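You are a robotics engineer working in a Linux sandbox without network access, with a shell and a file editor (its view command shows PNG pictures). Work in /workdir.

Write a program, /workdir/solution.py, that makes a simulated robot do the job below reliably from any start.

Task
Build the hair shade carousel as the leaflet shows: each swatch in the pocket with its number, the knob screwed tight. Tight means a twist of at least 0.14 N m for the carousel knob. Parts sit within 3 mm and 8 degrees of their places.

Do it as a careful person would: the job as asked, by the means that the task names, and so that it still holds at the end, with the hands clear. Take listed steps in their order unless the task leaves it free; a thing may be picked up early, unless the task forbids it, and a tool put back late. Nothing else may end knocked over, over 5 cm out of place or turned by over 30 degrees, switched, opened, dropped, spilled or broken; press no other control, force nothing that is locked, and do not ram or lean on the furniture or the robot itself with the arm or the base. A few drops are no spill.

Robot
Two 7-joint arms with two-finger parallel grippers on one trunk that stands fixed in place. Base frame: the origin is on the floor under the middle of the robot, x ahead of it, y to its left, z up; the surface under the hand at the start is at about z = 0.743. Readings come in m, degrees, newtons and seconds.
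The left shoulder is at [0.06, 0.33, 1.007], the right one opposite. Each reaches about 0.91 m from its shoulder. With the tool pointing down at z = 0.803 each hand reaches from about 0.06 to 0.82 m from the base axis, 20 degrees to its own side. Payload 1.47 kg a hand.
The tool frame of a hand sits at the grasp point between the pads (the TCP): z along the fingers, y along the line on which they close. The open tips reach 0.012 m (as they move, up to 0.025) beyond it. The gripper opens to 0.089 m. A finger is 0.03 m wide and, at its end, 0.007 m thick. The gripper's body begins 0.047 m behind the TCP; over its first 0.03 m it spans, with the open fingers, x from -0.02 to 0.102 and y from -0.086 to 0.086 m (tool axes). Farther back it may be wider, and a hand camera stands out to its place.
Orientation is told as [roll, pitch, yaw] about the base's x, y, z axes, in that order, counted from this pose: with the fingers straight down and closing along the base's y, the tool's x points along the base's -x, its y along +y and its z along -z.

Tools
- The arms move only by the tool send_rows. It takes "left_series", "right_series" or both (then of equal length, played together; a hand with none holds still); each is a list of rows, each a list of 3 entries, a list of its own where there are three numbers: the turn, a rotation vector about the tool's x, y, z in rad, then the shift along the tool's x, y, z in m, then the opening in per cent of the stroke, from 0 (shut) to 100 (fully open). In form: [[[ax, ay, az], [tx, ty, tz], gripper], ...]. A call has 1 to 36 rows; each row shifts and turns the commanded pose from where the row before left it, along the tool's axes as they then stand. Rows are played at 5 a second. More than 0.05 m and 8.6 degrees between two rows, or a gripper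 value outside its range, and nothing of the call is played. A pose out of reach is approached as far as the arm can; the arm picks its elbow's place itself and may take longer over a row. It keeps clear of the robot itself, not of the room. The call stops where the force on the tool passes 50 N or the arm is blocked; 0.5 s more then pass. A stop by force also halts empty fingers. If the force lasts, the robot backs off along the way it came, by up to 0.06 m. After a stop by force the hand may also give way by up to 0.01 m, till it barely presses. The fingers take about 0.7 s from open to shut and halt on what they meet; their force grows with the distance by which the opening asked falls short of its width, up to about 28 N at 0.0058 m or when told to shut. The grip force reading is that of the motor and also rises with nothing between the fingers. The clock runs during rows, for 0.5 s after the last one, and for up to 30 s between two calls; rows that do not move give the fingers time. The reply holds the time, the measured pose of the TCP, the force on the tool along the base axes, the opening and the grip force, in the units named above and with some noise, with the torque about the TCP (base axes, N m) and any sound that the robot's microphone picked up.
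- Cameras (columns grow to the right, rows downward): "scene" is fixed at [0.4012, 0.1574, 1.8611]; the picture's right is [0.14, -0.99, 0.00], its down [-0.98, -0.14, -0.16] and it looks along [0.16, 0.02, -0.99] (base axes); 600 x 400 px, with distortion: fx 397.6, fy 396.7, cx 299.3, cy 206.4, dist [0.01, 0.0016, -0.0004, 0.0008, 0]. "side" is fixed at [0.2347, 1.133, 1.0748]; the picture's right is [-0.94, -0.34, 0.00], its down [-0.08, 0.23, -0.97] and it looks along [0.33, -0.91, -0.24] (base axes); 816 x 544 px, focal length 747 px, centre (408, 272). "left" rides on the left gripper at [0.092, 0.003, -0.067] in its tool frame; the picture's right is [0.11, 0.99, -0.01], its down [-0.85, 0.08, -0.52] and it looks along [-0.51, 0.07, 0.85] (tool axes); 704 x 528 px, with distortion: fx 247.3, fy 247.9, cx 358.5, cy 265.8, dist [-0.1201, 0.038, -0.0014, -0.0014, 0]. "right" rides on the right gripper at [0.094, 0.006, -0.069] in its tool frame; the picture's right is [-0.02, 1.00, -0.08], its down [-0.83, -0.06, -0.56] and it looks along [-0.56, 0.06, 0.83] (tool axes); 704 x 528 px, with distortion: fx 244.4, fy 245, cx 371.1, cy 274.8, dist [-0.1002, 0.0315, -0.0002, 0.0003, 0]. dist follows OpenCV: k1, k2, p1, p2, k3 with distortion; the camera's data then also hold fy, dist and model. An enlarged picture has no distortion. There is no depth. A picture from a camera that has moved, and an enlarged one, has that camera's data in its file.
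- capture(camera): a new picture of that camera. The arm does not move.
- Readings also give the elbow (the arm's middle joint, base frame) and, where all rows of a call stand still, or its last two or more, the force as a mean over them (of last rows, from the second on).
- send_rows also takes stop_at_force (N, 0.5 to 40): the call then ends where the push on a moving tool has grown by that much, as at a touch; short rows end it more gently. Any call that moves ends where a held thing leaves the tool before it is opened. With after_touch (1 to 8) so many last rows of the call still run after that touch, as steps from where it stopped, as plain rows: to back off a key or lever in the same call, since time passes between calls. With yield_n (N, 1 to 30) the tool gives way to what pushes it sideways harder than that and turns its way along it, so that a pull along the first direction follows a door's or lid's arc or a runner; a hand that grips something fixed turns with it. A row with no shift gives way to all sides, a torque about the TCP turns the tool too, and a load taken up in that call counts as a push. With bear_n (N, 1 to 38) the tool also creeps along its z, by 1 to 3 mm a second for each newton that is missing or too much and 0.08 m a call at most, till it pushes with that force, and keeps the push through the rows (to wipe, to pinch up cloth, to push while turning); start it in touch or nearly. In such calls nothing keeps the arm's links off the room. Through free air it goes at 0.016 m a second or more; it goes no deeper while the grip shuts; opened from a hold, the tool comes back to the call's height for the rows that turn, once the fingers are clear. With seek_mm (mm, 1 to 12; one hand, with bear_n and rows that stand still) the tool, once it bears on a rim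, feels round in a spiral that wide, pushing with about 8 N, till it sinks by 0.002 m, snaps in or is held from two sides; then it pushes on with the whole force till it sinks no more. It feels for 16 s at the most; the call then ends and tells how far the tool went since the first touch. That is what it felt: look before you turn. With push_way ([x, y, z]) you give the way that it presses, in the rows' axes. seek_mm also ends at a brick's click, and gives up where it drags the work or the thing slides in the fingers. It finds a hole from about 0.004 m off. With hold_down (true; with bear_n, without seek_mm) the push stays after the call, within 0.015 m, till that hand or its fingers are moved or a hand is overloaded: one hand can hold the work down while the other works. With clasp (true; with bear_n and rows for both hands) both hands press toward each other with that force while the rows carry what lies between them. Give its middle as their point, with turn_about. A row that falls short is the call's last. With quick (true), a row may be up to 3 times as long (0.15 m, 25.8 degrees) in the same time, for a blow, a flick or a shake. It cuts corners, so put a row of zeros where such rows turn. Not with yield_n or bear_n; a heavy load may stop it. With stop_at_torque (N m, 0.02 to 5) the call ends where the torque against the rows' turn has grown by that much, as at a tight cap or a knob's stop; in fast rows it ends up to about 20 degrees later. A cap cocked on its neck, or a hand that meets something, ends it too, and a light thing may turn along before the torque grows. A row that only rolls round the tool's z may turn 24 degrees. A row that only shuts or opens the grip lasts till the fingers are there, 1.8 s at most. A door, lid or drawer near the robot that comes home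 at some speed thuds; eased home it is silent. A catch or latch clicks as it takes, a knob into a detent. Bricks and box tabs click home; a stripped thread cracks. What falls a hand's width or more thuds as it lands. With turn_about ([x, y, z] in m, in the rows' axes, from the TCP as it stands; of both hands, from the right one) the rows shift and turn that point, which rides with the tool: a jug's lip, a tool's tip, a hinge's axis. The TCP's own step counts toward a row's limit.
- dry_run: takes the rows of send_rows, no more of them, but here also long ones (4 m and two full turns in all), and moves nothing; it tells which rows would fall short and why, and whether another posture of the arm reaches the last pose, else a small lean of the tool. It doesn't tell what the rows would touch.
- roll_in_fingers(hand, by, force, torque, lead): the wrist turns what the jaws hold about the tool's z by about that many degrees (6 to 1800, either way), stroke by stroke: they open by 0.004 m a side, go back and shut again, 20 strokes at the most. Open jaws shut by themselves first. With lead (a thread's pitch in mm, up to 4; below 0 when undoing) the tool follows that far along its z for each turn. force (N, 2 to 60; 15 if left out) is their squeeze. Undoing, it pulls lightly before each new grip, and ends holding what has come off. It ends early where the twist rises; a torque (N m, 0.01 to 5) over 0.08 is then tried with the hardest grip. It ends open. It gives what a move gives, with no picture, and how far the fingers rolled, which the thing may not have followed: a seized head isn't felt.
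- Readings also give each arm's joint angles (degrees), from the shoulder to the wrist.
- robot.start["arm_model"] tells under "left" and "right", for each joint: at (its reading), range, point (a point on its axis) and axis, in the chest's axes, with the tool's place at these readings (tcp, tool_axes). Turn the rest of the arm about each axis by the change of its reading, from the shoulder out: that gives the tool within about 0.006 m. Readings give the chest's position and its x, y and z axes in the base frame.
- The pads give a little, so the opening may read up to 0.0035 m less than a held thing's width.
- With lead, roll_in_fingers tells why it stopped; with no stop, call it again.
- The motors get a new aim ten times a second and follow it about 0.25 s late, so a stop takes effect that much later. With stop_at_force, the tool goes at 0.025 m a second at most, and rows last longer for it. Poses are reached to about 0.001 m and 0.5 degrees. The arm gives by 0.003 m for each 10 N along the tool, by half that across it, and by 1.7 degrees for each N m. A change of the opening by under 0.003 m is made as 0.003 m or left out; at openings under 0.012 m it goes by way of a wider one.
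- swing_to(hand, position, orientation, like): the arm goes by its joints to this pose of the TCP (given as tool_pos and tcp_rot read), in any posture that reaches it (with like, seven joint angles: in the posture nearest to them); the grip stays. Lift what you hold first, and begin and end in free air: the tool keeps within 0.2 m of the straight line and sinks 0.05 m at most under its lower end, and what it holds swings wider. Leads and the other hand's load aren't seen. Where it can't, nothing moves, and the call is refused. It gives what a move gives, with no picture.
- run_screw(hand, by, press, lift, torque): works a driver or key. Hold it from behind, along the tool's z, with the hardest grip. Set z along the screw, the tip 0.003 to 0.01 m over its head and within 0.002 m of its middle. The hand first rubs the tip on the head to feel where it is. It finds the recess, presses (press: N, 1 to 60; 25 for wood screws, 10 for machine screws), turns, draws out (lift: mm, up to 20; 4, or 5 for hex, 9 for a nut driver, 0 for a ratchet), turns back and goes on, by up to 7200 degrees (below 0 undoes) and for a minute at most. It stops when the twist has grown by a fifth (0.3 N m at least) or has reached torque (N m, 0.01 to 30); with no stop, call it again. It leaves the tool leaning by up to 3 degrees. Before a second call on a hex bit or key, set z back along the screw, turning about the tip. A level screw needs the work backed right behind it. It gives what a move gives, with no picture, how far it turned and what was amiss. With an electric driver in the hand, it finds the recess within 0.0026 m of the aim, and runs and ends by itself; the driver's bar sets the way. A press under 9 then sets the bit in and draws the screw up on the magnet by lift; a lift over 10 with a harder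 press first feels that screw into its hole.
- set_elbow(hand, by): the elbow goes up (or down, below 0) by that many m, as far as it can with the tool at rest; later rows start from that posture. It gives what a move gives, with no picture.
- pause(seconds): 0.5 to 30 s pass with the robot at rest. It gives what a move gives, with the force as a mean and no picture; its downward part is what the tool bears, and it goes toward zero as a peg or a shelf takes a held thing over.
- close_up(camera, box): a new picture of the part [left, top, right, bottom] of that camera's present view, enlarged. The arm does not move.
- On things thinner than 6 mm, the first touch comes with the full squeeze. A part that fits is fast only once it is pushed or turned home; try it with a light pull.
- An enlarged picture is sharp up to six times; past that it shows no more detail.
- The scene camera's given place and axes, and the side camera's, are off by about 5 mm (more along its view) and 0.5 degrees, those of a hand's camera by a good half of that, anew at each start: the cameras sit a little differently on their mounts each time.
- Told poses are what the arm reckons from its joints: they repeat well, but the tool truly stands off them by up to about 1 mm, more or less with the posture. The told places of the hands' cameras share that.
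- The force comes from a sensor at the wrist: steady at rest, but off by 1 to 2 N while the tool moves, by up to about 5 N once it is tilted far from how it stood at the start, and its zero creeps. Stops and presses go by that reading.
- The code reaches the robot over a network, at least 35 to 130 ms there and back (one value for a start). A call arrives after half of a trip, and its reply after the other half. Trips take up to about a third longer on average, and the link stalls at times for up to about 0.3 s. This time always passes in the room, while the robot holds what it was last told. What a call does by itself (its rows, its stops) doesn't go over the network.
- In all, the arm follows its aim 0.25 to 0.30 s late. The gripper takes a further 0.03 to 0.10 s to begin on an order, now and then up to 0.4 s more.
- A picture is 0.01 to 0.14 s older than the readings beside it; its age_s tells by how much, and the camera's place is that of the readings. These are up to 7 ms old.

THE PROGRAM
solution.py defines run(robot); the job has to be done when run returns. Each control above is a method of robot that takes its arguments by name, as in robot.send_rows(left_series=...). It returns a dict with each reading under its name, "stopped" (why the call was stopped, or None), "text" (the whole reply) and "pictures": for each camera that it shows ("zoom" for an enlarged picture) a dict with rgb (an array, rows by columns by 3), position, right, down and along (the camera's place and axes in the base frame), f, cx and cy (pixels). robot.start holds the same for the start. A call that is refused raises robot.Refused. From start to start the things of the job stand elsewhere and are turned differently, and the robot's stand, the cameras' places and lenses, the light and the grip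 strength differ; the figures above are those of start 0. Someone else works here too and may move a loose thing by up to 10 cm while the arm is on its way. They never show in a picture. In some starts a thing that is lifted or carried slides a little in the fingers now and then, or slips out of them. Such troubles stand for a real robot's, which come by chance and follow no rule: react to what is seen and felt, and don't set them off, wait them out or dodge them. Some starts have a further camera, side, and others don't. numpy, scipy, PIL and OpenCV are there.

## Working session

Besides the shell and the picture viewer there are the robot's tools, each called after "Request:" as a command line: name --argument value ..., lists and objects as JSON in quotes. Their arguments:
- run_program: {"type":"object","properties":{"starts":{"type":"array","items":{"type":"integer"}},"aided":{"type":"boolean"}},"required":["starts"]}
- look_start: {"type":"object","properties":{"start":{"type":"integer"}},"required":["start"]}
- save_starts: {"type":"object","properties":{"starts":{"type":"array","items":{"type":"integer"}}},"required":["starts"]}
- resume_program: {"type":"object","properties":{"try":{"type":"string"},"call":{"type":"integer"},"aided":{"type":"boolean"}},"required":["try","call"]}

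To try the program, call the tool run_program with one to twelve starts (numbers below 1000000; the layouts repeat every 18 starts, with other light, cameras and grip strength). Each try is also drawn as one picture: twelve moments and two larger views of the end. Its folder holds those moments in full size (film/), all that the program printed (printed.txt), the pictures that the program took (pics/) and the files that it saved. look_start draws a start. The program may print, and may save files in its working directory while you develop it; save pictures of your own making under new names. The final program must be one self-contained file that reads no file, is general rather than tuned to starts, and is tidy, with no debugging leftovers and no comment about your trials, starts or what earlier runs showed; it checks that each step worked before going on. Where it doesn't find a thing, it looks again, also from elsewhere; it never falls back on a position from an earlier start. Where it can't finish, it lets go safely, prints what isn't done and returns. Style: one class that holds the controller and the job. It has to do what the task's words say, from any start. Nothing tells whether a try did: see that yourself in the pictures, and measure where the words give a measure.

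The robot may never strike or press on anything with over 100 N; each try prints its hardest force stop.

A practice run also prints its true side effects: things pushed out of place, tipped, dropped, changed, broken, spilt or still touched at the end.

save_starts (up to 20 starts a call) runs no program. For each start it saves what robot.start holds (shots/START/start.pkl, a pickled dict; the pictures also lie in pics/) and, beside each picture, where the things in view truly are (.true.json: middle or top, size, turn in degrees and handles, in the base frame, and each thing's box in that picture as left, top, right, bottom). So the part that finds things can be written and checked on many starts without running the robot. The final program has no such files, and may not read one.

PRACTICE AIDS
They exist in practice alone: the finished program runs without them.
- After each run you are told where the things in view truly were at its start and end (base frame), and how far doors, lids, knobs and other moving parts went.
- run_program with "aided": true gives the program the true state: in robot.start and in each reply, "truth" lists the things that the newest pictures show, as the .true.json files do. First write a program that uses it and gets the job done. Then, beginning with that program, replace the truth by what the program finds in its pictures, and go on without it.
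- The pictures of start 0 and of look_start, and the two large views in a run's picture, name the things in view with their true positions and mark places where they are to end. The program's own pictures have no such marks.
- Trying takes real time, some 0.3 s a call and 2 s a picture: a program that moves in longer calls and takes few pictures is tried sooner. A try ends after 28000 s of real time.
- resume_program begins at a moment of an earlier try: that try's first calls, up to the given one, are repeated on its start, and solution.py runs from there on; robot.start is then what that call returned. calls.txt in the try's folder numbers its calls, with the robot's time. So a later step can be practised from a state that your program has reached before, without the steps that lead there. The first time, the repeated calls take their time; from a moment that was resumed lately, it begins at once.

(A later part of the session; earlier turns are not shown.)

```bash
cd /workdir; cat src/2_handle.py
```

```text
    # ------------------------------------------------------------------ handling parts

    def pick_up(self, name, goals):
        """Grips a part so that it can be brought to one of the goals; returns the hand."""
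        for _ in range(4):
            plan, planned = self.plan_grip(name, goals), self.where[name]
            if not plan:
                raise RuntimeError(f"no hand gets at {self.title(name)}")
            hand, grip, end = plan
            hover = self.raised(grip, max(self.top_of(name, planned) + 0.032 - grip[2, 3], 0.04))
            self.tried.append(self.landmarks(grip, self.open_width(name)))
            self.set_opening(hand, 0.07 if name in ROUND_PARTS else self.open_width(name))
            self.travel(hand, hover)
            if not self.is_toppled(name):
                self.look_again(name, hand, LOOSE if name in SHADES else SLIDING)
            if norm(self.middle(name, self.where[name]) - self.middle(name, planned)) < 0.005:
                break
            self.tried.pop()
        grip = self.carried_along(name, planned, self.where[name]) @ grip
        self.set_opening(hand, self.open_width(name))
        self.go(hand, self.raised(grip, hover[2, 3] - grip[2, 3] - 0.003))
        tare = self.weight_on(hand)
        feel = 0.002 if self.is_toppled(name) else 0
        if self.lower(hand, self.raised(grip, -feel), 5, 0.003) > 0.0055:
            raise RuntimeError(f"the fingers met something on the way to {self.title(name)}")
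        self.close_on(name, hand)
        grip = inv(self.tool(hand)) @ self.where[name]
        if name in SHADES and self.is_handy(name):      # the pads turn it square to themselves
            grip = grip @ self.frame(turn=(0, 0, self.bearing(grip[1]) % 180 - 90))
        del self.where[name]
        self.load = SimpleNamespace(hand=hand, name=name, grip=grip, end=end, tare=tare)
        self.tried = []
        return hand

    def close_on(self, name, hand):
        self.idle_twist = self.state[f"{hand}_moment"][2]
        self.set_opening(hand, 0)
        self.play(hand, [self.aim[hand]] * 2)
        widest = self.grip_width(name) + 0.005
        narrowest = EMPTY_GRIP if self.is_toppled(name) else widest - 0.01
        if not narrowest < self.state[f"{hand}_width"] < widest:
            self.set_opening(hand, self.open_width(name))
            raise RuntimeError(f"the fingers did not get {self.title(name)}")

    def free_from_tray(self):
        """Weighs the wheel just above its tray; a tray that clings to it is let slide off."""
        hand, rest = self.load.hand, self.aim[self.load.hand]
        self.go(hand, self.raised(rest, 0.013), 0.003)
        weight = self.weight_on(hand) - self.load.tare
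        for _ in range(60):
            if weight < WHEEL_WEIGHT * (self.unit / 0.001) ** 3 + 1.6:
                return
            before = self.weight_on(hand)
            self.call("pause", seconds=30)
            self.check_load()
            if abs(self.weight_on(hand) - before) > 0.6:    # more than the sensor creeps
                weight += self.weight_on(hand) - before
        self.lower(hand, rest, 9, 0.002)
        self.release(rest @ self.load.grip)
        raise TimeoutError("the wheel is stuck in its tray")

    def insert(self):
        """Sets the held part on the post or in its pocket, by sight and then by feel."""
        hand, name = self.load.hand, self.load.name
        depth = (POCKET_BOX[1][2] if name in SHADES else POST_TOP - SEAT_HEIGHT[name]) * self.unit
        entered = depth - 0.003
        home = {"ring": 0.003, "wheel": 0.003, "knob": entered}.get(name, depth / 2)
        for attempt in range(3):
            goal = self.line_up()
            self.travel(hand, self.raised(goal, depth + 0.008))
            self.lower(hand, self.raised(goal, -0.001), 4, 0.002)
            for _ in range({"ring": 3, "wheel": 3, "knob": 1}.get(name, attempt)):
                if self.tool(hand)[2, 3] - goal[2, 3] > home:
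                    self.feel_for_hole(hand)
            short = self.tool(hand)[2, 3] - goal[2, 3]
            if name == "knob" and short < depth + 0.003:    # it rests where the thread begins
                return self.release(self.tool(hand) @ self.load.grip)
            if short < (home if attempt < 2 else entered):
                return self.release(goal @ self.load.grip)
        raise RuntimeError(f"{self.title(name)} does not find its way in")

    def line_up(self):
        """Holds the part over its seat and looks at both; returns the tool's pose that seats it."""
        hand, name = self.load.hand, self.load.name
        goal = self.tool_for(self.seats(name))
        for _ in range(3):
            self.travel(hand, self.aloft(hand, goal))
            self.sight_load()
            if name != "wheel":
                self.sight_carousel(hand)
            goal = self.tool_for(self.seats(name))
            if norm(goal[:2, 3] - self.aim[hand][:2, 3]) < 0.008:
                break
        return goal

    def feel_for_hole(self, hand):
        down = -self.aim[hand][2, :3]
        self.play(hand, [self.aim[hand]] * 3, bear_n=5, seek_mm=3, push_way=down.tolist())
        self.aim[hand] = self.tool(hand)
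        self.check_load()

    def stand_up(self, name):
        """Takes a part that lies badly to bare table and turns it towards upright.

        Where there is no room for that turn, it is laid down crosswise to the right arm, and a
        little on edge so that it settles flat, to be turned from there. Where there is no room
        for the fingers either, it is dragged clear.
        """
        pose, site = self.where[name], self.bare_spot(LAY_BY, 0.12, [name])
        turn = self.turn_between(pose[:3, 2], UP)
        if name not in SHADES:
            turn *= 75 / max(norm(turn), 75)
        goals = self.resting_poses(name, self.frame(turn=turn) @ pose, site)
        if (name in SHADES and not self.is_handy(name)) or not self.plan_grip(name, goals):
            swing = self.outward("right", site) - 90 - self.bearing(pose[:3, 2])
            lying = self.frame(turn=(0, 0, swing)) @ pose @ self.frame(turn=(0, 0, 25))
            goals = self.resting_poses(name, lying, site + 0.012 * UP)[:1]
        if len(self.tried) < 4 and self.plan_grip(name, goals):
            hand = self.pick_up(name, goals)
            self.travel(hand, self.raised(self.tool_for(goals), 0.025))
            self.set_down(goals)
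        else:
            self.drag_clear(name)
        self.forget(name)

    def drag_clear(self, name):
        """Presses lightly on a part with shut fingers and draws it towards bare table."""
        pose, self.tried = self.where[name], []
        hand, points = self.nearer_hand(pose[:3, 3]), self.obstacles(name, pose)
        height = self.top_of(name, pose) + self.tip_length(0)
        spots = self.apply(pose, [along * self.unit * UP for along, _, _ in self.holds(name)])
        touch = min((self.tool_pose((*spot[:2], height), heading)
                     for spot, heading in product(spots, range(0, 360, 15))),
                    key=lambda tool: self.trouble_at(hand, tool, 0, points))
        if self.trouble_at(hand, touch, 0, points) == np.inf:
            raise RuntimeError(f"no hand gets at {self.title(name)}")
        way = self.bare_spot(touch[:2, 3], 0.07)[:2] - touch[:2, 3]
        self.travel(hand, self.aloft(hand, touch))
        self.set_opening(hand, 0)
        if 0 < self.lower(hand, self.raised(touch, -0.02), 3, 0.0015) < 0.025:
            pressed = self.raised(self.aim[hand], -0.0012)
            dragged = self.frame((*0.04 * way / max(norm(way), 0.04), 0)) @ pressed
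            self.play(hand, [pressed] * 2)
            self.play(hand, self.path(hand, pressed, dragged, 0.003), stop_at_force=6)

    def resting_poses(self, name, attitude, site):
        """The poses in which a part, tilted as in the attitude, touches down on the site."""
        pose = self.placed(name, attitude, site)
        lowest = self.box_points(self.part_boxes(name, pose))[:, 2].min()
        return self.turned_every_way(self.raised(pose, site[2] - lowest))

    def set_down(self, goals):
        """Lowers the held part onto the table at one of the goals, which it hangs over."""
        hand = self.load.hand
        if self.tilt_of(goals[0]) < 1:
            self.sight_load()
        goal = self.tool_for(goals)
        self.go(hand, self.raised(goal, 0.018), 0.005)
        self.lower(hand, self.raised(goal, -0.02), 3, 0.0015)
        self.release(self.tool(hand) @ self.load.grip)

    def release(self, pose):
        """Lets go of the held part, which should then be at the pose, and draws the hand up."""
        load, self.load = self.load, None
        self.where[load.name] = pose
        self.set_opening(load.hand, self.open_width(load.name))
        self.go(load.hand, self.aloft(load.hand, self.aim[load.hand]), 0.008)

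    def let_go(self):
        """Sets down on bare table whatever is still held after a setback."""
        if self.load:
            hand, name = self.load.hand, self.load.name
            held = self.middle(name, self.aim[hand] @ self.load.grip)
            over = self.frame(self.bare_spot(LAY_BY, 0.12) - held) @ self.aim[hand]
            down = self.raised(over, self.table - self.lowest_point(hand, over))
            self.travel(hand, self.aloft(hand, down))
            self.lower(hand, self.raised(down, -0.05), 4, 0.003)
            self.release(self.tool(hand) @ self.load.grip)
            self.forget(name)

    # ------------------------------------------------------------------ choosing a grip

    def grip_width(self, name):
        return {"foot": 11.9, "ring": 37.4, "wheel": 34, "knob": 31}.get(name, 24.2) * self.unit

    def open_width(self, name):
        play = 0.008 if name in SHADES else 0.036 if name == "wheel" else 0.012
        return self.grip_width(name) + play

    def is_toppled(self, name):
        return self.tilt_of(self.where[name]) > 40

    def is_handy(self, name):
        """Whether a part lies so that one grip may take it all the way to its seat."""
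        if self.is_toppled(name) and (name not in SHADES or self.tried):
            return False
        return name not in SHADES or abs(self.where[name][2, 1]) < 0.45

    @staticmethod
    def holds(name):
        return HOLDS["swatch" if name in SHADES else name]

    def upright_grips(self, name, hand):
        """Ways to hold a part from its top: (pose of the tool, how awkward it is)."""
        pose = self.where[name]
        if name in SHADES:
            contact = self.frame((0, 0, 62 * self.unit))
            for heading, lean, aside, depth in product(
                    (0, 180), (-10, 0, 10, 17, 24), (-0.007, 0, 0.007), (0.003, 0.010, 0.016)):
                tool = contact @ self.tool_pose((0, 0, 0), heading, lean)
                yield (pose @ tool @ self.frame((aside, 0, -depth)),
                       abs(lean) / 20 + 40 * abs(aside) + 50 * depth)
            return
        height = {"foot": 33, "ring": 1.8, "wheel": 12, "knob": 4}[name] * self.unit
        contact = self.apply(pose, (0, 0, height))
        tilt = self.turn_between(UP, pose[:3, 2])
        for spin, lean in product(range(-105, 106, 15), (0, 8, 16, 24, 32)):
            dip = 0.016 * np.sin(np.radians(lean))
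            tool = self.tool_pose((0, 0, dip), self.outward(hand, contact) + spin, lean)
            back = (dip * 0.6, 0, -self.tip_length(self.grip_width(name)))
            yield self.frame(contact, tilt) @ tool @ self.frame(back), lean / 10

    def toppled_grips(self, name):
        """Ways to hold a fallen part with the lowest corners of the pads.

        They close across its axis; the knob is short enough to be held by its ends too.
        """
        pose, headings = self.where[name], range(0, 360, 90 if name == "knob" else 180)
        for heading, lean, (along, under, awkward) in product(
                headings, (-15, 0, 15, 30, 42, 50), self.holds(name)):
            slant = np.radians(abs(lean))
            inset = under * self.unit / (np.sin(slant) + np.cos(slant))
            contact = self.apply(pose, (0, 0, along * self.unit))
            tool = self.tool_pose(contact, self.bearing(pose[:3, 2]) + heading, lean)
            back = (np.sign(lean) * (0.015 - inset), 0,
                    inset - self.tip_length(self.grip_width(name)))
            yield tool @ self.frame(back), awkward + abs(lean) / 100

    def plan_grip(self, name, goals):
        """The roomiest way to take a part to one of the goals: hand, first and last pose."""
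        pose, opening = self.where[name], self.open_width(name)
        here, there = self.obstacles(name, pose), self.obstacles(name, goals[0])
        tried = np.reshape(self.tried, (-1, 1, 3))
        least, plan = np.inf, None
        for hand in HANDS:
            effort = 3 * norm(pose[:3, 3] - SHOULDER[hand]) + 5 * (hand not in self.mount)
            for grip, awkward in (self.toppled_grips(name) if self.is_toppled(name)
                                  else self.upright_grips(name, hand)):
                apart = norm(tried - self.landmarks(grip, opening), axis=2)
                cost = effort + awkward + np.exp(-(apart / 0.012) ** 2).sum()
                if cost < least:
                    cost += self.trouble_at(hand, grip, opening, here)
                for end in (goal @ inv(pose) @ grip for goal in goals if cost < least):
                    total = cost + self.trouble_at(hand, end, opening, there)
                    if total < least:
                        least, plan = total, (hand, grip, end)
        return plan

    def landmarks(self, tool, opening):
        """The lowest point of each pad, and the camera."""
        corner, tip = -0.015 * np.sign(tool[2, 0].round(1)), self.tip_length(opening)
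        return self.apply(tool, [(corner, opening / 2, tip), (corner, -opening / 2, tip),
                                 self.lens["left"].pose[:3, 3]])

    def tool_for(self, goals):
        """The tool's pose that brings the held part to a goal: as planned, or else the handiest."""
        load = self.load
        points = self.obstacles(load.name, goals[0])
        tools = [goal @ inv(load.grip) for goal in goals]
        costs = [0 if norm(self.turn_of(inv(load.end) @ tool)) < 12
                 else self.trouble_at(load.hand, tool, self.open_width(load.name), points)
                 for tool in tools]
        if min(costs) == np.inf:
            raise RuntimeError(f"{self.title(load.name)} is not held so that it can be set down")
        load.end = tools[np.argmin(costs)]
        return load.end

    def obstacles(self, name, pose):
        """Points on whatever rises beside a part that is at the pose."""
        boxes = [box for other, place in self.where.items() if other != name
                 for box in self.part_boxes(other, place)]
        points = self.box_points(boxes, 0.007)
        floor = self.box_points(self.part_boxes(name, pose))[:, 2].min()
        return points[(norm(points - pose[:3, 3], axis=1) < 0.36) & (points[:, 2] > floor + 0.004)]

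    def trouble_at(self, hand, tool, opening, points):
        """A cost for the tool's pose: low with room all round, infinite if it cannot be taken."""
        spin, tilt = self.attitude(hand, tool)
        if not (norm(tilt) < MAX_LEAN and self.in_reach(hand, tool)
                and self.in_reach(hand, self.raised(tool, 0.11))):
            return np.inf
        body = self.box_points([(tool, *box) for box in BODY_BOXES])
        room = min(0.008, body[:, 2].min() - self.table - 0.004)
        local = self.apply(inv(tool), points)
        local[:, 1] = abs(local[:, 1])
        finger = local - (0, opening / 2, self.tip_length(opening) - 0.025)
        for near, boxes in ((finger, FINGER_BOXES), (local, BODY_BOXES)):
            low, high = np.moveaxis(boxes, 1, 0)
            near = near[((near > low.min(0) - room) & (near < high.max(0) + room)).all(1), None]
            gaps = norm(np.maximum(np.maximum(low - near, near - high), 0), axis=2)
            room = gaps.min(initial=room)
        if room < 0.0005:
            return np.inf
        return 0.005 / room + (spin / 110) ** 2 + (norm(tilt) / MAX_LEAN) ** 2

    def carried_along(self, name, before, after):
        """The motion between two poses of a part, leaving out a round part's spin."""
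        if name in SHADES:
            return after @ inv(before)
        return (self.frame(after[:3, 3], self.turn_between(before[:3, 2], after[:3, 2]))
                @ self.frame(-before[:3, 3]))

    def turned_every_way(self, pose):
        """The pose turned about the upright through its origin."""
        return [self.frame(pose[:3, 3], (0, 0, turn)) @ self.frame(-pose[:3, 3]) @ pose
                for turn in range(0, 360, 30)]

    def nearer_hand(self, point):
        """The hand nearer to a point; one with a calibrated camera comes first, if near enough."""
        distance = {hand: norm(point - SHOULDER[hand]) for hand in HANDS}
        calibrated = [hand for hand in self.mount if distance[hand] < 0.75]
        return min(calibrated or HANDS, key=distance.get)

    def working_hand(self):
        return max(self.at_work, default="right")
```

```bash
cd /workdir; cat src/1_job.py
```

```text
TIGHT_TWIST = 0.14
AIMED_TWIST = 0.23
THREAD_PITCH = 0.00125
ATTEMPTS = 10

# How far off a guess may be in a fit: three shifts and three turns.
SLIDING = (0.004, 0.004, 0.0006, 0.1, 0.1, 8)
STANDING = (0.004, 0.004, 0.005, 0.1, 0.1, 8)
LOOSE = (0.005, 0.005, 0.005, 10, 10, 10)

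# Stands for a hand camera: distance, the wrist's spin, and the slant of the view ahead and aside.
FROM_ABOVE = ((0.3, 0, 0, 0), (0.25, 0, 20, 0), (0.3, 60, -5, 0), (0.3, 0, 35, 0), (0.3, 0, -20, 0))
CLOSE_BY = ((0.22, 0, 0, 0), (0.22, 0, 30, 0), (0.22, 0, 10, 30), (0.22, 0, 10, -30))
ALL_ROUND = ((0.28, 0, 39, 0), (0.3, 0, 25, 36), (0.3, 0, -14, 43), (0.25, 0, -33, 0),
             (0.25, 0, 0, 0), (0.3, 0, -14, -43), (0.3, 0, 25, -36))
EVERY_SPIN = ((0.3, -70, 3, 0), (0.19, -30, 13, 0), (0.24, 0, -24, 0), (0.34, 0, 28, 0),
              (0.19, 35, 8, 0), (0.24, 75, -7, 0), (0.24, 125, -27, 0))


class CarouselBuilder:
    """Controls the robot and does the job."""

    def __init__(self, robot):
        self.robot = robot
        self.state = dict(robot.start)
        self.aim = {hand: self.tool(hand) for hand in HANDS}
        self.opening = dict.fromkeys(HANDS, STROKE)
        self.at_work = set(HANDS)
        self.load = None                    # the held part, and how it is held
        self.unit = 0.001                   # the length of a model unit
        self.table = ROUGH_TABLE_HEIGHT
        self.mount = {}                     # the measured error of each hand camera's mount
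        self.where = {}                     # the measured pose of each part at rest
        self.last_seen = {}                 # where a part went missing
        self.given_up = set()               # the parts that no search has found
        self.fitted = set()                 # the parts that have been seen in their places
        self.tried = []                     # where the hand was in grips that came to nothing
        self.pocket_of = {}                 # the wheel's pocket for each shade
        self.twist = 0.0                    # the twist that the knob has been felt to bear
        self.idle_twist = 0.0               # what the wrist read before the last grip
        self.scene = None                   # the scene camera's last picture
        self.templates = self.number_templates()
        self.lens = {camera: self.view_of(camera, robot.start["pictures"][camera])
                     for camera in ("scene", *HANDS)}
        for hand in HANDS:
            self.lens[hand].pose = inv(self.tool(hand)) @ self.lens[hand].pose

    # ------------------------------------------------------------------ the job

    def build(self):
        """Follows the leaflet step by step and tells what is left undone."""
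        steps = [(self.size_up, "wheel"), (self.set_out, "foot"), (self.install, "ring"),
                 (self.install, "wheel"), (self.screw_on, "knob")]
        if all(self.persist(*step) for step in steps):
            self.persist(self.calibrate_other_hand)
            for _ in range(3):
                for step, shade in product((self.locate, self.install), SHADES):
                    if shade not in self.given_up:
                        self.persist(step, shade)
                self.persist(self.inspect)
                if self.fitted >= set(SHADES):
                    break
        self.persist(self.clear_hands)
        undone = [f"{self.title(name)} is not in its place" for name in (*SEAT_HEIGHT, *SHADES)
                  if name not in self.fitted]
        if self.twist < TIGHT_TWIST:
            undone.append("the knob is not tight")
        print("Not done: " + "; ".join(undone) if undone else
              f"The carousel is built; the knob bore a twist of {self.twist:.2f} N m.")

    def persist(self, step, *parts):
        """Tries a step until it works, each time from fresh looks; tells whether it did."""
        self.tried = []
        for attempt in range(ATTEMPTS):
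            try:
                self.let_go()
                if attempt and "foot" in self.where:
                    self.find_carousel(self.working_hand())
                step(*parts)
                return True
            except (RuntimeError, self.robot.Refused) as trouble:
                print(f"Setback: {trouble}")
                for name in parts:
                    self.forget(name)
            except (LookupError, TimeoutError) as trouble:
                print(f"Setback: {trouble}")
                self.given_up.update(parts)
                break
        return False

    def size_up(self, wheel):
        """Measures the wheel, which gives the size of all parts, and reads its numbers."""
        self.locate(wheel)
        self.table = self.where[wheel][2, 3] - TRAY_FLOOR

    def set_out(self, foot):
        """Stands the foot on bare table where both hands reach all round it."""
        self.locate(foot)
        start, site = self.where[foot][:3, 3], self.bare_spot(BUILDING_SITE, 0.14, [foot])
        if norm(start - site) > 0.03 or self.tilt_of(self.where[foot]) > 1:
            goals = self.turned_every_way(self.frame(site))
            way_is_free = self.room_at(np.linspace(start, site, 20), [foot]).min() > 0.05
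            hand = self.pick_up(foot, goals)
            if way_is_free:
                self.go(hand, self.raised(self.aim[hand], 0.022), 0.006)
                self.go(hand, self.raised(self.tool_for(goals), 0.022))
            else:
                self.travel(hand, self.raised(self.tool_for(goals), 0.022))
            self.set_down(goals)
            self.measure(foot, hand)
        self.table = self.where[foot][2, 3]

    def install(self, name):
        """Fetches a part and puts it in its place, until it is seen to sit there."""
        for _ in range(6):
            self.locate(name)
            if name in self.fitted or self.is_seated(name):
                self.fitted.add(name)
                return
            if not (self.is_handy(name) and self.plan_grip(name, self.seats(name))):
                self.stand_up(name)
                continue
            hand = self.pick_up(name, self.seats(name))
            if name == "wheel":
                self.free_from_tray()
            self.insert()
            self.set_opening(hand, 0.07)
            if name != "wheel":
                self.sight_carousel(hand)
            if name in BRASS:
                self.measure(name, hand)
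            else:
                self.look_again(name, hand, LOOSE)
        raise RuntimeError(f"{self.title(name)} has not gone home")

    def screw_on(self, knob):
        """Runs the knob down its thread stroke by stroke, then turns it on until it is tight."""
        self.install(knob)
        hand = self.nearer_hand(self.where["foot"][:3, 3])
        for _ in range(18):
            grip = self.take_knob(hand, 115)
            stroke = [grip @ self.frame((0, 0, THREAD_PITCH * turn / 360), (0, 0, turn))
                      for turn in range(10, 241, 10)]
            stopped = self.play(hand, stroke, stop_at_torque=0.1, bear_n=4)
            self.aim[hand] = self.tool(hand)
            self.set_opening(hand, self.open_width(knob))
            if stopped:
                break
            sunk = min(THREAD_PITCH * 240 / 360, self.height_over_seat(knob))
            self.where[knob] = self.raised(self.where[knob], -sunk)
        self.take_knob(hand, 45)
        twist = self.twist_home(hand)
        self.set_opening(hand, self.open_width(knob))
        self.measure(knob, hand)
        self.find_carousel(hand)
        if self.height_over_seat(knob) > 0.003:
            raise RuntimeError("the knob has not run down its thread")
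        self.twist = max(self.twist, twist)
        if self.twist < 1.25 * TIGHT_TWIST:
            raise RuntimeError(f"the knob bore only {twist:.2f} N m")

    def take_knob(self, hand, spin):
        """Grips the knob on the post with the wrist wound to the given spin."""
        place = self.apply(self.where["foot"], (0, 0, POST_TOP * self.unit))
        place[2] = self.where["knob"][2, 3] + 0.005 + self.tip_length(self.grip_width("knob"))
        grip = self.tool_pose(place, self.outward(hand, place) + spin)
        if norm(self.aim[hand][:3, 3] - place) > 0.01:
            self.travel(hand, self.raised(grip, 0.03))
            self.set_opening(hand, self.open_width("knob"))
            if self.lower(hand, grip, 6, 0.004) > 0.003:
                raise RuntimeError("the fingers do not get round the knob")
        self.go(hand, grip)
        self.close_on("knob", hand)
        return self.aim[hand]

    def twist_home(self, hand):
        """Turns the gripped knob in small steps; returns the greatest twist felt at rest."""
        twists = [0.0]
        while len(twists) < 40 and twists[-1] < AIMED_TWIST:
            self.play(hand, [self.aim[hand] @ self.frame(turn=(0, 0, 3))] * 3)
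            twists.append(self.state[f"{hand}_moment"][2] - self.idle_twist)
        return max(twists)

    def calibrate_other_hand(self):
        for hand in set(HANDS) - self.mount.keys():
            self.calibrate(hand)

    def inspect(self):
        """Looks the finished carousel over; a swatch that does not show counts as missing."""
        hand = self.working_hand()
        self.sight_carousel(hand)
        unseen = self.fitted & set(SHADES)
        centre = self.apply(self.where["wheel"], (0, 0, 30 * self.unit))
        for view in self.views(hand, centre, 0.075, ALL_ROUND + CLOSE_BY):
            unseen = {shade for shade in unseen
                      if self.track(shade, self.where[shade], view, SLIDING, 0.003) is None}
            if not unseen:
                return
        for shade in unseen:
            self.forget(shade)

    def clear_hands(self):
        for hand in sorted(self.at_work):
            self.park(hand)

    def seats(self, name):
        """The poses in which a part is in its place."""
        if name in SHADES:
            seat = self.where["wheel"] @ self.pocket_frame(self.pocket_of[name], self.unit)
            return [seat, seat @ self.frame(turn=(0, 0, 180))]
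        return self.turned_every_way(self.raised(self.where["foot"], SEAT_HEIGHT[name] * self.unit))

    def is_seated(self, name):
        """Whether a part's measured pose is its place.

        The knob need only stand on its thread. The wheel hides the foot, but nowhere else than on
        the post can it be level at its height.
        """
        miss = inv(self.seats(name)[0]) @ self.where[name]
        highest = {"knob": 0.002 + 10 * self.unit, "ring": 0.006}.get(name, 0.004)
        return ((name == "wheel" or norm(miss[:2, 3]) < 0.003) and self.tilt_of(miss) < 7
                and -0.004 < miss[2, 3] < highest)

    def height_over_seat(self, name):
        return self.where[name][2, 3] - self.seats(name)[0][2, 3]

    @staticmethod
    def title(name):
        return f"swatch {name}" if name in SHADES else f"the {name}"
```

```bash
cd /workdir; cat src/3_find.py
```

```text
    # ------------------------------------------------------------------ finding parts

    def locate(self, name):
        """Searches for a part whose place is not known, from the likeliest spot on."""
        spots = self.likely_spots(name)
        while name not in self.where:
            point = next(spots, None)
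            if point is None:
                raise LookupError(f"{self.title(name)} is nowhere to be seen")
            if name in SHADES:
                self.survey_labels(name, self.nearer_hand(point), point)
            if name not in self.where:
                self.survey_shapes(name, self.nearer_hand(point), point)

    def likely_spots(self, name):
        """Where it went missing, what the scene camera suggests, and then the whole table."""
        rest = self.frame((0, 0, self.table + TRAY_FLOOR / 2))
        height = self.middle(name, rest)[2]
        hints = [np.r_[self.last_seen[name][:2], height]] if name in self.last_seen else []
        yield from hints
        self.clear_hands()
        grid = self.level_grid(*WORK_AREA, height, 0.0025)
        centre = grid.mean((0, 1))
        self.scene = self.picture("scene", centre, 0.7)
        if name in SHADES:
            details = cv2.cornerMinEigenVal(self.table_colours(grid).mean(2), 7).clip(0, 0.015)
            details[self.footprints(grid, 0.03, self.where)] = 0
            details[abs(grid - centre)[..., 0] > 0.24] = 0
            scores = cv2.GaussianBlur(details, (0, 0), 25) * np.exp(-(grid[..., 1] / 0.6) ** 2)
        else:
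            slopes = self.gradients(self.scene, 0.7)
            scores = np.max([self.match_outline(name, self.placed(name, attitude, centre),
                                                self.scene, slopes, grid - centre, True)
                             for attitude in self.attitudes(name, fallen=False)], 0)
            scores[self.footprints(grid, -0.003, self.where)] = 0
        suggested = [grid[index] for index in self.peaks(scores, 15, 3)
                     if scores[index] > 0.7 * scores.max()]
        yield from suggested
        likeliest = [*hints, *suggested, centre][0]
        yield from sorted(grid[50::75, 45::80].reshape(-1, 3), key=lambda at: norm(at - likeliest))

    def table_colours(self, grid):
        """The logarithms of the colours that the scene camera last saw at the points of a grid."""
        return np.log(self.sample(self.scene.image, self.project(self.scene, grid)) + 12)

    def footprints(self, grid, margin, names):
        """Which points of a grid lie under the named parts."""
        covered = np.zeros(grid.shape[:2], bool)
        for name in names:
            reach = {"foot": 62, "wheel": 100}.get(name, 18) * self.unit + margin
            covered |= norm(grid[..., :2] - self.where[name][:2, 3], axis=2) < reach
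        return covered

    def room_at(self, points, ignored):
        """How much bare table there is round each of the points, if some parts are ignored."""
        grid = self.level_grid((0.15, 0.9), (-0.5, 0.6), self.table, 0.0025)
        shown = self.table_colours(grid)
        hue = cv2.GaussianBlur(shown - shown.mean(2, keepdims=True), (0, 0), 2)
        taken = ((norm(np.gradient(shown, axis=(0, 1)), axis=0).max(2) > 0.05)
                 | (norm(hue - np.median(hue, (0, 1)), axis=2) > 0.1)
                 | self.footprints(grid, 0, self.where))
        taken &= ~self.footprints(grid, 0.03, ignored)
        return KDTree(grid[taken][:, :2]).query(points[:, :2])[0]

    def bare_spot(self, wish, room, ignored=()):
        """A place near the wished one with that much bare table round it, or the next best."""
        shifts = self.level_grid((-0.06, 0.1), (-0.1, 0.1), 0, 0.005).reshape(-1, 3)
        places = shifts + (*wish, self.table)
        merit = 3 * np.minimum(self.room_at(places, ignored), room) - norm(shifts, axis=1)
        return places[merit.argmax()]

    def views(self, hand, point, radius, stands):
        """Pictures of a point from those of the stands that the hand can take."""
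        for distance, spin, ahead, aside in stands:
            slant = (self.frame(point, (0, 0, self.outward(hand, point) + spin))
                     @ self.frame(turn=(aside, -ahead, 0)))
            options = []
            for roll, lean in product((0, 45, -45, 90, -90, 122, -122), (12, 22)):
                tool = self.aloft(hand, slant @ self.tool_pose(distance * UP, roll, lean)
                                  @ self.frame(-self.lens[hand].pose[:3, 3]))
                if self.in_reach(hand, tool):
                    options.append((abs(roll) / 7 + lean / 3 - self.tilt_of(tool), tool))
            if options:
                self.travel(hand, min(options, key=lambda option: option[0])[1])
                if not self.load:
                    self.set_opening(hand, STROKE)
                yield self.picture(hand, point, radius)

    def survey_shapes(self, name, hand, point):
        """Looks round a point from above, and then closely at whatever resembles the part."""
        radius = 0.17 if name == "wheel" else 0.13
        for view in islice(self.views(hand, point, radius, FROM_ABOVE), 1):
            finder = self.white_blocks if name in SHADES else self.resemblances
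            for pose in islice(finder(name, view, point), 3):
                if self.confirm(name, pose, hand):
                    return

    def confirm(self, name, pose, hand):
        """Whether a closer look finds a part near a guessed pose."""
        self.where[name] = pose
        try:
            if self.pocket_of:
                self.measure(name, hand)
            else:
                self.calibrate(hand)
        except RuntimeError:
            del self.where[name]
        return name in self.where

    def white_blocks(self, shade, view, point):
        """Rough poses for a swatch at bright patches of the size of its holder."""
        grid = self.level_grid(*(point[:2, None] + (-0.14, 0.14)), self.table + 0.018, 0.001)
        pixels = self.project(view, grid)
        light = cv2.erode(np.log(self.sample(view.paper, pixels) + 12), np.ones((4, 4)))
        stands_out = (light - ndimage.percentile_filter(light, 85, 45)).clip(0, 0.2)
        stands_out *= self.in_picture(view, pixels) & ~self.footprints(grid, 0.004, self.where)
        scores = cv2.GaussianBlur(stands_out, (0, 0), 6) - 0.03
        return [self.placed(shade, np.eye(4), grid[index]) for index in self.peaks(scores, 25, 3)]

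    def resemblances(self, name, view, point):
        """Poses at different places round a point at which the picture may show a round part."""
        places = []
        for fallen, heights in ((False, (-0.016, 0, 0.016)), (False, (0.035, 0.06)),
                                (True, (0.005, 0.04))):
            scans = [self.scan(name, self.placed(name, attitude, point + height * UP), view, 0.12)
                     for attitude in self.attitudes(name, fallen) for height in heights]
            for pose, likeness in sorted(scans, key=lambda scan: -scan[1]):
                place = self.middle(name, pose)[:2]
                if (likeness > (0.3 if name == "wheel" else 0.45)
                        and all(norm(place - other) > 0.02 for other in places)):
                    places.append(place)
                    yield pose

    def survey_labels(self, wanted, hand, point):
        """Reads the labels round a point from several sides until all swatches are known.

        A swatch that went missing may have upset others, so those near the point are read anew.
        """
        went_missing = wanted in self.last_seen
        for shade in self.where.keys() & set(SHADES) - self.fitted:
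            if went_missing and norm(self.where[shade][:2, 3] - point[:2]) < 0.1:
                self.forget(shade)
        missing = set(SHADES) - self.where.keys()
        for view in self.views(hand, point, 0.15, ALL_ROUND):
            self.spot_swatches(view, point)
            if self.where.keys() >= missing:
                break
        for shade in sorted(missing & self.where.keys()):
            if self.tilt_of(self.where[shade]) > 5 or (shade == wanted and went_missing):
                self.confirm(shade, self.where[shade], hand)

    def spot_swatches(self, view, point):
        """Notes the poses of the missing swatches whose labels the picture shows."""
        standing = [self.frame(turn=(0, 0, turn)) for turn in range(0, 360, 6)]
        lying = [pose @ self.frame(turn=(0, -90, 0)) for pose in standing[::2]]
        on_edge = [pose @ self.frame(turn=(0, 0, side)) for pose in lying for side in (90, -90)]
        facing = self.frame(turn=self.turn_between(UP, self.eye(view)[:3, 3] - point))
        fallen = lying + on_edge + [facing @ pose for pose in lying]
        searches = [(TRAY_FLOOR + LABEL_CENTRE[2] * self.unit, standing, SLIDING),
                    (0.015, fallen, LOOSE)]
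        if norm(point - self.where["wheel"][:3, 3]) < 0.2:
            searches.append((0.06, standing + fallen, LOOSE))
        for height, attitudes, slack in searches:
            centre = np.r_[point[:2], self.table + height]
            for shade, guess in self.spot_labels(view, centre, attitudes).items():
                pose = self.track(shade, guess, view, slack, 0.002)
                if pose is not None:
                    self.where[shade] = pose

    # ------------------------------------------------------------------ keeping track of parts

    def attitudes(self, name, fallen):
        """A coarse set of the ways in which a part stands upright, or else lies fallen."""
        step, tilts, spins = ATTITUDES.get(name, ATTITUDES["swatch"])
        angles = product(range(0, 360, step), tilts, spins) if fallen else product([0], [0], spins)
        return [self.frame(turn=(0, 0, way)) @ self.frame(turn=(0, tilt, 0))
                @ self.frame(turn=(0, 0, spin)) for way, tilt, spin in angles]

    def placed(self, name, attitude, point):
        """The pose of a part that is turned as in the attitude and has its middle at the point."""
        return self.frame(point - self.middle(name, attitude)) @ attitude

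    def scan(self, name, guess, view, span):
        """Shifts a guessed pose within a span to where it suits a picture best; tells how well."""
        if name in SHADES:
            return self.match_label(name, guess, view, span)
        spacing = max(0.001, span / (70 if name in BRASS else 40))
        shifts = self.level_grid((-span, span), (-span, span), 0, spacing)
        slopes = self.gradients(view, 0.6 * spacing / self.pixel_size(view, guess[:3, 3]))
        scores = self.match_outline(name, guess, view, slopes, shifts, span > 0.05)
        best = np.unravel_index(scores.argmax(), scores.shape)
        return self.frame(shifts[best]) @ guess, scores[best]

    def track(self, name, guess, view, slack, span=0.012, anchor=None):
        """The pose of a part that lies within a span of the guess, or None."""
        turns = range(-20, 21, 5) if name == "wheel" else [0]
        guess = max((self.scan(name, guess @ self.frame(turn=(0, 0, turn)), view, span)
                     for turn in turns), key=lambda scan: scan[1])[0]
        reach = 0.001 if name in SHADES else 0.003
        pose, agreement = self.fit(name, guess, [view], slack, reach, anchor)
        return pose if self.is_shown(name, pose, view, agreement) else None

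    def view_radius(self, name):
        return {"foot": 0.09, "wheel": 0.125, "ring": 0.06, "knob": 0.07}.get(name, 0.04)

    def look_again(self, name, hand, slack):
        """Measures a part anew from where the hand is."""
        guess = self.where[name]
        view = self.picture(hand, self.middle(name, guess), self.view_radius(name))
        self.note(name, self.track(name, guess, view, slack), [view])

    def measure(self, name, hand):
        """Measures a part from two sides, however it lies."""
        point = self.middle(name, self.where[name])
        stands, count = (ALL_ROUND, None) if name in SHADES else (CLOSE_BY, 2)
        views = list(islice(self.views(hand, point, self.view_radius(name), stands), count))
        if len(views) < 2:
            raise RuntimeError(f"{self.title(name)} is too far away")
        pose, agreement, view = self.best_fit(name, point, views, fallen=False)
        if agreement < 0.9 or name == "knob":
            if name in BRASS:
                point = self.brassy_spot(point, views)
            other = self.best_fit(name, point, views, fallen=True)
            if other[1] > agreement + 0.06:
                pose, agreement, view = other
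        self.note(name, pose if self.is_shown(name, pose, view, agreement) else None, views)

    def brassy_spot(self, point, views):
        """The place near a point at which all the pictures show a patch of brass."""
        places = point + np.moveaxis(np.mgrid[-20:21:2, -20:21:2, -40:61:2], 0, -1) / 1000
        scores = 0
        for view in views:
            blur = 0.009 / self.pixel_size(view, point)
            near, wide = (cv2.GaussianBlur(view.brass, (0, 0), size) for size in (blur, 1.6 * blur))
            scores = scores + self.sample(near - wide, self.project(view, places))
        return places[np.unravel_index(scores.argmax(), scores.shape)]

    def best_fit(self, name, point, views, fallen):
        """Tries a part's attitudes near a point; returns pose, agreement and the clearest view."""
        trials, guess = [], self.where[name]
        for attitude in self.attitudes(name, fallen) + [guess] * (fallen or name in SHADES):
            scans = [(*self.scan(name, self.placed(name, attitude, point), view, 0.02), view)
                     for view in views]
            trials.append(sorted(scans, key=lambda scan: -scan[1])[:2])
        fits = []
        for trial in sorted(trials, key=lambda pair: -pair[0][1] - pair[1][1])[:8 if fallen else 2]:
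            pair = [view for _, _, view in trial]
            fits.append((*self.fit(name, self.triangulate(name, trial), pair,
                                   LOOSE if fallen else STANDING,
                                   0.0015 if name in SHADES else 0.005), pair[0]))
        return max(fits, key=lambda fit: fit[1])

    def triangulate(self, name, scans):
        """The first scan's pose, moved to where the lines of sight of all scans come closest."""
        across, points = [], []
        for pose, likeness, view in scans:
            points.append(self.middle(name, pose))
            ray = points[-1] - self.eye(view)[:3, 3]
            trust = 1e-4 if name in SHADES and likeness < 0.5 else 1
            across.append(trust * (1.001 * np.eye(3) - np.outer(ray, ray) / (ray @ ray)))
        middle = np.linalg.solve(sum(across), sum(map(np.matmul, across, points)))
        return self.placed(name, scans[0][0], middle)

    def note(self, name, pose, views):
        """Notes a measured pose; what is fitted to the carousel goes along with it."""
        if pose is None:
            raise RuntimeError(f"{self.title(name)} is not where it was expected")
        if name == "wheel":
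            pose = self.turned_as_printed(pose, views)
        elif name in ROUND_PARTS and self.tilt_of(pose) < 3:
            pose = self.frame(pose[:3, 3])
        self.where[name] = pose
        if name == self.carousel():
            for part in self.fitted | {"foot"}:
                if part in SHADES:
                    self.where[part] = self.seats(part)[0]
                else:
                    self.where[part][:2, 3] = pose[:2, 3]

    def forget(self, name):
        if name in self.where:
            self.last_seen[name] = self.middle(name, self.where.pop(name))
        self.fitted.discard(name)

    def calibrate(self, hand):
        """Measures how a hand's camera sits on its mount, from pictures all round the wheel."""
        first = not self.pocket_of
        views = list(self.views(hand, self.middle("wheel", self.where["wheel"]), 0.13, EVERY_SPIN))
        pose, agreement = self.where["wheel"], 0
        if len(views) >= 3:
            pose = self.scan("wheel", pose, views[0], 0.016)[0]
            slack = (0.01, 0.01, 0.01, 0.5, 0.5, 5, 0.04 if first else 0.003,
                     0.003, 0.003, 0.004, 0.4, 0.4, 0.4)
            for reach in (0.012, 0.004):
                pose, agreement = self.fit("wheel", pose, views, slack, reach)
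        if agreement < 0.6:
            self.mount.pop(hand, None)
            if first:
                self.unit = 0.001
            raise RuntimeError(f"the {hand} camera does not make out the wheel")
        if first:
            likeness = np.max([self.read_wheel(pose, view) for view in views], 0)
            self.pocket_of = {SHADES[shade]: pocket for pocket, shade
                              in zip(*linear_sum_assignment(likeness, maximize=True))}
        self.note("wheel", pose, views)

    def turned_as_printed(self, pose, views):
        """The wheel's pose, turned by whole pockets if its legible numbers ask for that."""
        legible = sum(np.maximum(self.read_wheel(pose, view) - 0.65, 0) ** 2 for view in views)
        turn = max(range(8), key=lambda turn: 0.04 * (turn == 0) + sum(
            legible[(self.pocket_of[shade] + turn) % 8, index]
            for index, shade in enumerate(SHADES)))
        return pose @ self.frame(turn=(0, 0, 45 * turn))

    def carousel(self):
        """The part by which the carousel is recognised from above."""
        return "wheel" if "wheel" in self.fitted else "foot"

    def find_carousel(self, hand):
        """Looks for the carousel from above, also beside its last place; tells if it shows."""
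        name = self.carousel()
        for view in self.views(hand, self.middle(name, self.where[name]), 0.17, FROM_ABOVE):
            pose = self.track(name, self.where[name], view, SLIDING, 0.12)
            if pose is not None:
                self.note(name, pose, [view])
                return True
        return False

    def sight_carousel(self, hand):
        """Measures the carousel, if possible with the hand where it is."""
        name = self.carousel()
        view = self.picture(hand, self.middle(name, self.where[name]), self.view_radius(name))
        pose = self.track(name, self.where[name], view, LOOSE if name == "wheel" else STANDING)
        if pose is not None or not self.find_carousel(hand):
            self.note(name, pose, [view])

    def sight_load(self):
        """Measures how the held part sits in the fingers."""
        load = self.load
        tool = self.tool(load.hand)
        guess = tool @ load.grip
        view = self.picture(load.hand, self.middle(load.name, guess), self.view_radius(load.name))
        slack = (0.005, 0.003, 0.005, 8 if load.name in SHADES else 0.2, 1.5, 8)
        pose = self.track(load.name, guess, view, slack, anchor=tool)
        if pose is None:
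            raise RuntimeError(f"{self.title(load.name)} has shifted in the fingers")
        load.grip = inv(tool) @ pose
```

```bash
cd /workdir; cat src/5_motion.py; grep -n "def part_boxes" -A28 src/7_shapes.py; grep -n "def box_points" -A22 src/7_shapes.py
```

```text
    # ------------------------------------------------------------------ moving

    def call(self, control, **arguments):
        reply = getattr(self.robot, control)(**arguments)
        self.state.update(reply)
        return reply

    def tool(self, hand):
        """The measured pose of a hand's TCP."""
        pose = self.frame(self.state[f"{hand}_tool_pos"])
        turn = Rotation.from_euler("xyz", self.state[f"{hand}_tcp_rot"], degrees=True)
        pose[:3, :3] = turn.as_matrix() * (-1, 1, -1)
        return pose

    def weight_on(self, hand):
        """The downward force on a hand when it was last at rest."""
        return -self.state[f"{hand}_mean force"][2]

    def tool_pose(self, position, heading, lean=0):
        """Fingers down, the camera's side facing the heading, the tips leaning that way."""
        return (self.frame(position, (0, 0, heading)) @ self.frame(turn=(0, -lean, 0))
                @ self.frame(turn=(180, 0, 0)))

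    def outward(self, hand, position):
        return self.bearing(position - SHOULDER[hand])

    def attitude(self, hand, tool):
        """The tool's spin, counted from having its camera outward, and its tilt from upright."""
        tilt = self.turn_between(-UP, tool[:3, 2])
        heading = self.bearing((self.frame(turn=-tilt) @ tool)[:3, 0])
        return (heading - self.outward(hand, tool[:3, 3]) + 180) % 360 - 180, tilt

    def in_reach(self, hand, tool):
        """Whether the wrist is neither too far out, too near, too straight nor too twisted."""
        x, y, z = self.apply(inv(tool), SHOULDER[hand])
        span = np.hypot(np.hypot(x, y) - WRIST_OFFSET, z + HAND_LENGTH)
        if not 0.2 < span < 0.638:
            return False
        wrist = self.apply(tool, (0, 0, -HAND_LENGTH)) - SHOULDER[hand]
        downward = np.cross(wrist, tool[:3, 2]) @ np.cross(UP, wrist) / norm(wrist[:2])
        bend = (np.arctan2(downward - WRIST_OFFSET, wrist @ tool[:3, 2])
                - np.arccos((span ** 2 + FOREARM ** 2 - UPPER_ARM ** 2) / (2 * span * FOREARM)))
        across_body = wrist[1] * np.sign(SHOULDER[hand][1]) < -0.45
        return (bend > 0.4 and wrist[0] > (0.24 if across_body else 0.11)
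                and abs(self.attitude(hand, tool)[0]) <= MAX_SPIN)

    def lowest_point(self, hand, tool):
        boxes = self.gripper_boxes(tool, self.state[f"{hand}_width"])
        if self.load and self.load.hand == hand:
            boxes += self.part_boxes(self.load.name, tool @ self.load.grip)
        return self.box_points(boxes)[:, 2].min()

    def aloft(self, hand, tool, extra=0):
        """The pose, raised if need be until the hand and its load are above all on the table."""
        tops = [self.top_of(*part) for part in self.where.items()]
        height = max([self.table + 0.097] + tops) + 0.015 + extra
        return self.raised(tool, max(0, height - self.lowest_point(hand, tool)))

    def top_of(self, name, pose):
        return self.box_points(self.part_boxes(name, pose))[:, 2].max()

    def path(self, hand, start, goal, step=0.027):
        """Poses along a straight line; the wrist turns the way that avoids its stop."""
        ends = []
        for pose in (start, goal):
            spin, tilt = self.attitude(hand, pose)
            ends.append(np.r_[pose[:3, 3], tilt, spin + self.outward(hand, pose[:3, 3])])
        change = ends[1] - ends[0]
        count = 1 + int(max(norm(change[:3]) / step, (norm(change[3:6]) + abs(change[6])) / 8))
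        return [self.frame(values[:3], values[3:6]) @ self.tool_pose((0, 0, 0), values[6])
                for values in np.linspace(*ends, count + 1)[1:]]

    def play(self, hand, poses, **options):
        """Sends the hand through the poses; returns why it stopped early, if it did."""
        steps = [inv(before) @ after for before, after in zip([self.aim[hand]] + poses, poses)]
        rows = [[np.radians(self.turn_of(step)).round(8).tolist(), step[:3, 3].round(8).tolist(),
                 float(100 * (self.opening[hand] / STROKE))] for step in steps]
        for first in range(0, len(rows), 36):
            series = {f"{hand}_series": rows[first:first + 36]}
            stopped = self.call("send_rows", **series, **options)["stopped"]
            if stopped:
                self.aim[hand] = self.tool(hand)
                return stopped
        self.aim[hand] = poses[-1]
        return None

    def settle(self, hand, poses):
        """Plays the poses, comes to rest and brings the reckoned aim in line with the arm."""
        stopped = self.play(hand, poses + poses[-1:] * 3)
        miss = inv(self.aim[hand]) @ self.tool(hand)
        arrived = not stopped and norm(miss[:3, 3]) < 0.0013 and norm(self.turn_of(miss)) < 1
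        share = 0.4 if arrived else 1
        self.aim[hand] = self.aim[hand] @ self.frame(share * miss[:3, 3],
                                                     share * self.turn_of(miss))
        self.check_load()
        if stopped and "left the tool" not in stopped:
            raise RuntimeError(f"the {hand} arm was {stopped}")
        return arrived

    def go(self, hand, goal, step=0.015):
        """Moves straight to a pose."""
        for _ in range(3):
            if self.settle(hand, self.path(hand, self.aim[hand], goal, step)):
                return
        raise RuntimeError(f"the {hand} hand does not get to its place")

    def travel(self, hand, goal):
        """Moves to a pose over the top of everything, once the other hand is out of the way."""
        for other in self.at_work - {hand}:
            self.park(other)
        self.at_work.add(hand)
        self.fly(hand, goal)

    def park(self, hand):
        self.fly(hand, self.parking_pose(hand))
        self.at_work.discard(hand)

    def parking_pose(self, hand):
        return self.tool_pose(PARKED[hand], self.outward(hand, PARKED[hand]))

    def fly(self, hand, goal):
        """Goes up, across and down to a pose; an arm that winds up on the way is unwound."""
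        end = self.aloft(hand, goal)
        descends = end[2, 3] - goal[2, 3] > 0.004
        if not self.cross(hand, end) or (descends and not self.load and self.is_wound_up(hand)):
            self.cross(hand, self.parking_pose(hand))
            self.call("swing_to", hand=hand, position=list(PARKED[hand]), like=list(PARKED_JOINTS),
                      orientation=[0, 0, self.outward(hand, PARKED[hand]) % 360 - 180])
            self.aim[hand] = self.tool(hand)
            self.cross(hand, end)
        if descends:
            if self.lower(hand, self.raised(goal, 0.003), 6, 0.005):
                raise RuntimeError(f"the {hand} hand met something on its way down")
            self.go(hand, goal)

    def cross(self, hand, end):
        """Goes up and across to a pose; tells whether the hand got there."""
        start = self.aloft(hand, self.aim[hand])
        across = [self.aloft(hand, pose) for pose in self.path(hand, start, end)]
        self.settle(hand, self.path(hand, self.aim[hand], start, 0.012) + across)
        miss = inv(end) @ self.tool(hand)
        return norm(miss[:3, 3]) < 0.01 and norm(self.turn_of(miss)) < 4

    def is_wound_up(self, hand):
        joints = self.state[f"{hand}_joint angles"]
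        return np.abs(joints[0:5:2]).max() > 115 or joints[5] < 0

    def lower(self, hand, goal, force, step):
        """Feels straight down to a pose; returns how far above it something stopped the hand."""
        short = 0.0
        if self.play(hand, self.path(hand, self.aim[hand], goal, step), stop_at_force=force):
            short = self.tool(hand)[2, 3] - goal[2, 3]
            self.aim[hand] = self.raised(goal, short)
        self.check_load()
        return short

    def set_opening(self, hand, width):
        width = min(width, STROKE)
        if width != self.opening[hand]:
            self.opening[hand] = width
            self.play(hand, [self.aim[hand]])
        if self.state[f"{hand}_width"] < width - 0.003:
            self.play(hand, [self.aim[hand]] * 4)

    def check_load(self):
        """Gives a held part up for lost once the fingers have closed on nothing."""
        if self.load and self.state[f"{self.load.hand}_width"] < EMPTY_GRIP:
            load, self.load = self.load, None
            self.last_seen[load.name] = self.middle(load.name, self.tool(load.hand) @ load.grip)
            raise RuntimeError(f"{self.title(load.name)} slipped out of the fingers")
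112:    def part_boxes(self, name, pose):
113-        """A part as boxes: (pose, low corner, high corner)."""
114-        if name in SHADES:
115-            return [(pose, *np.array(box) * self.unit) for box in SWATCH_BOXES]
116-        boxes = []
117-        for profile in ROUND_PARTS[name]:
118-            corners = np.array(PROFILES[profile]) * self.unit
119-            radius = corners[:, 0].max()
120-            heights = corners[corners[:, 0] > 0.7 * radius, 1]
121-            long, short = 0.96 * radius, 0.26 * radius
122-            boxes += [(pose @ self.frame(turn=(0, 0, turn)), np.array([-long, -short, heights[0]]),
123-                       np.array([long, short, heights[-1]])) for turn in range(0, 180, 30)]
124-        if name == "wheel":
125-            boxes += [(pose @ self.pocket_frame(index, self.unit),
126-                       *np.array(POCKET_BOX) * self.unit) for index in range(8)]
127-        return boxes
128-
129-    def gripper_boxes(self, tool, width):
130-        """The gripper as boxes; its fingers draw back as they open."""
131-        boxes = [(tool, *np.array(box)) for box in BODY_BOXES]
132-        for turn in (0, 180):
133-            finger = (tool @ self.frame(turn=(0, 0, turn))
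134-                      @ self.frame((0, width / 2, self.tip_length(width) - 0.025)))
135-            boxes += [(finger, *np.array(box)) for box in FINGER_BOXES]
136-        return boxes
137-
138-    @staticmethod
139-    def tip_length(width):
140-        """How far the fingertips reach beyond the TCP at an opening."""
143:    def box_points(self, boxes, spacing=np.inf):
144-        """Points that fill the boxes; by default only their corners."""
145-        points = [np.empty((0, 3))]
146-        for pose, low, high in boxes:
147-            axes = [np.linspace(a, b, 2 + int((b - a) / spacing)) for a, b in zip(low, high)]
148-            points.append(self.apply(pose, np.stack(np.meshgrid(*axes), -1).reshape(-1, 3)))
149-        return np.vstack(points)
150-
151-    def hidden(self, points, eye, boxes):
152-        """Which of the points one of the boxes hides from the eye."""
153-        covered = np.zeros(len(points), bool)
154-        skin = 0.002 / norm(eye - points, axis=1)
155-        for pose, low, high in boxes:
156-            start = self.apply(inv(pose), points)
157-            way = self.apply(inv(pose), eye) - start + 1e-12
158-            ends = np.stack([(low + 0.0002 - start) / way, (high - 0.0002 - start) / way])
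159-            enters, leaves = ends.min(0).max(1), ends.max(0).min(1)
160-            covered |= (leaves > np.maximum(enters, skin)) & (leaves < 1)
161-        return covered
162-
163-    # ------------------------------------------------------------------ geometry
164-
165-    @staticmethod
```

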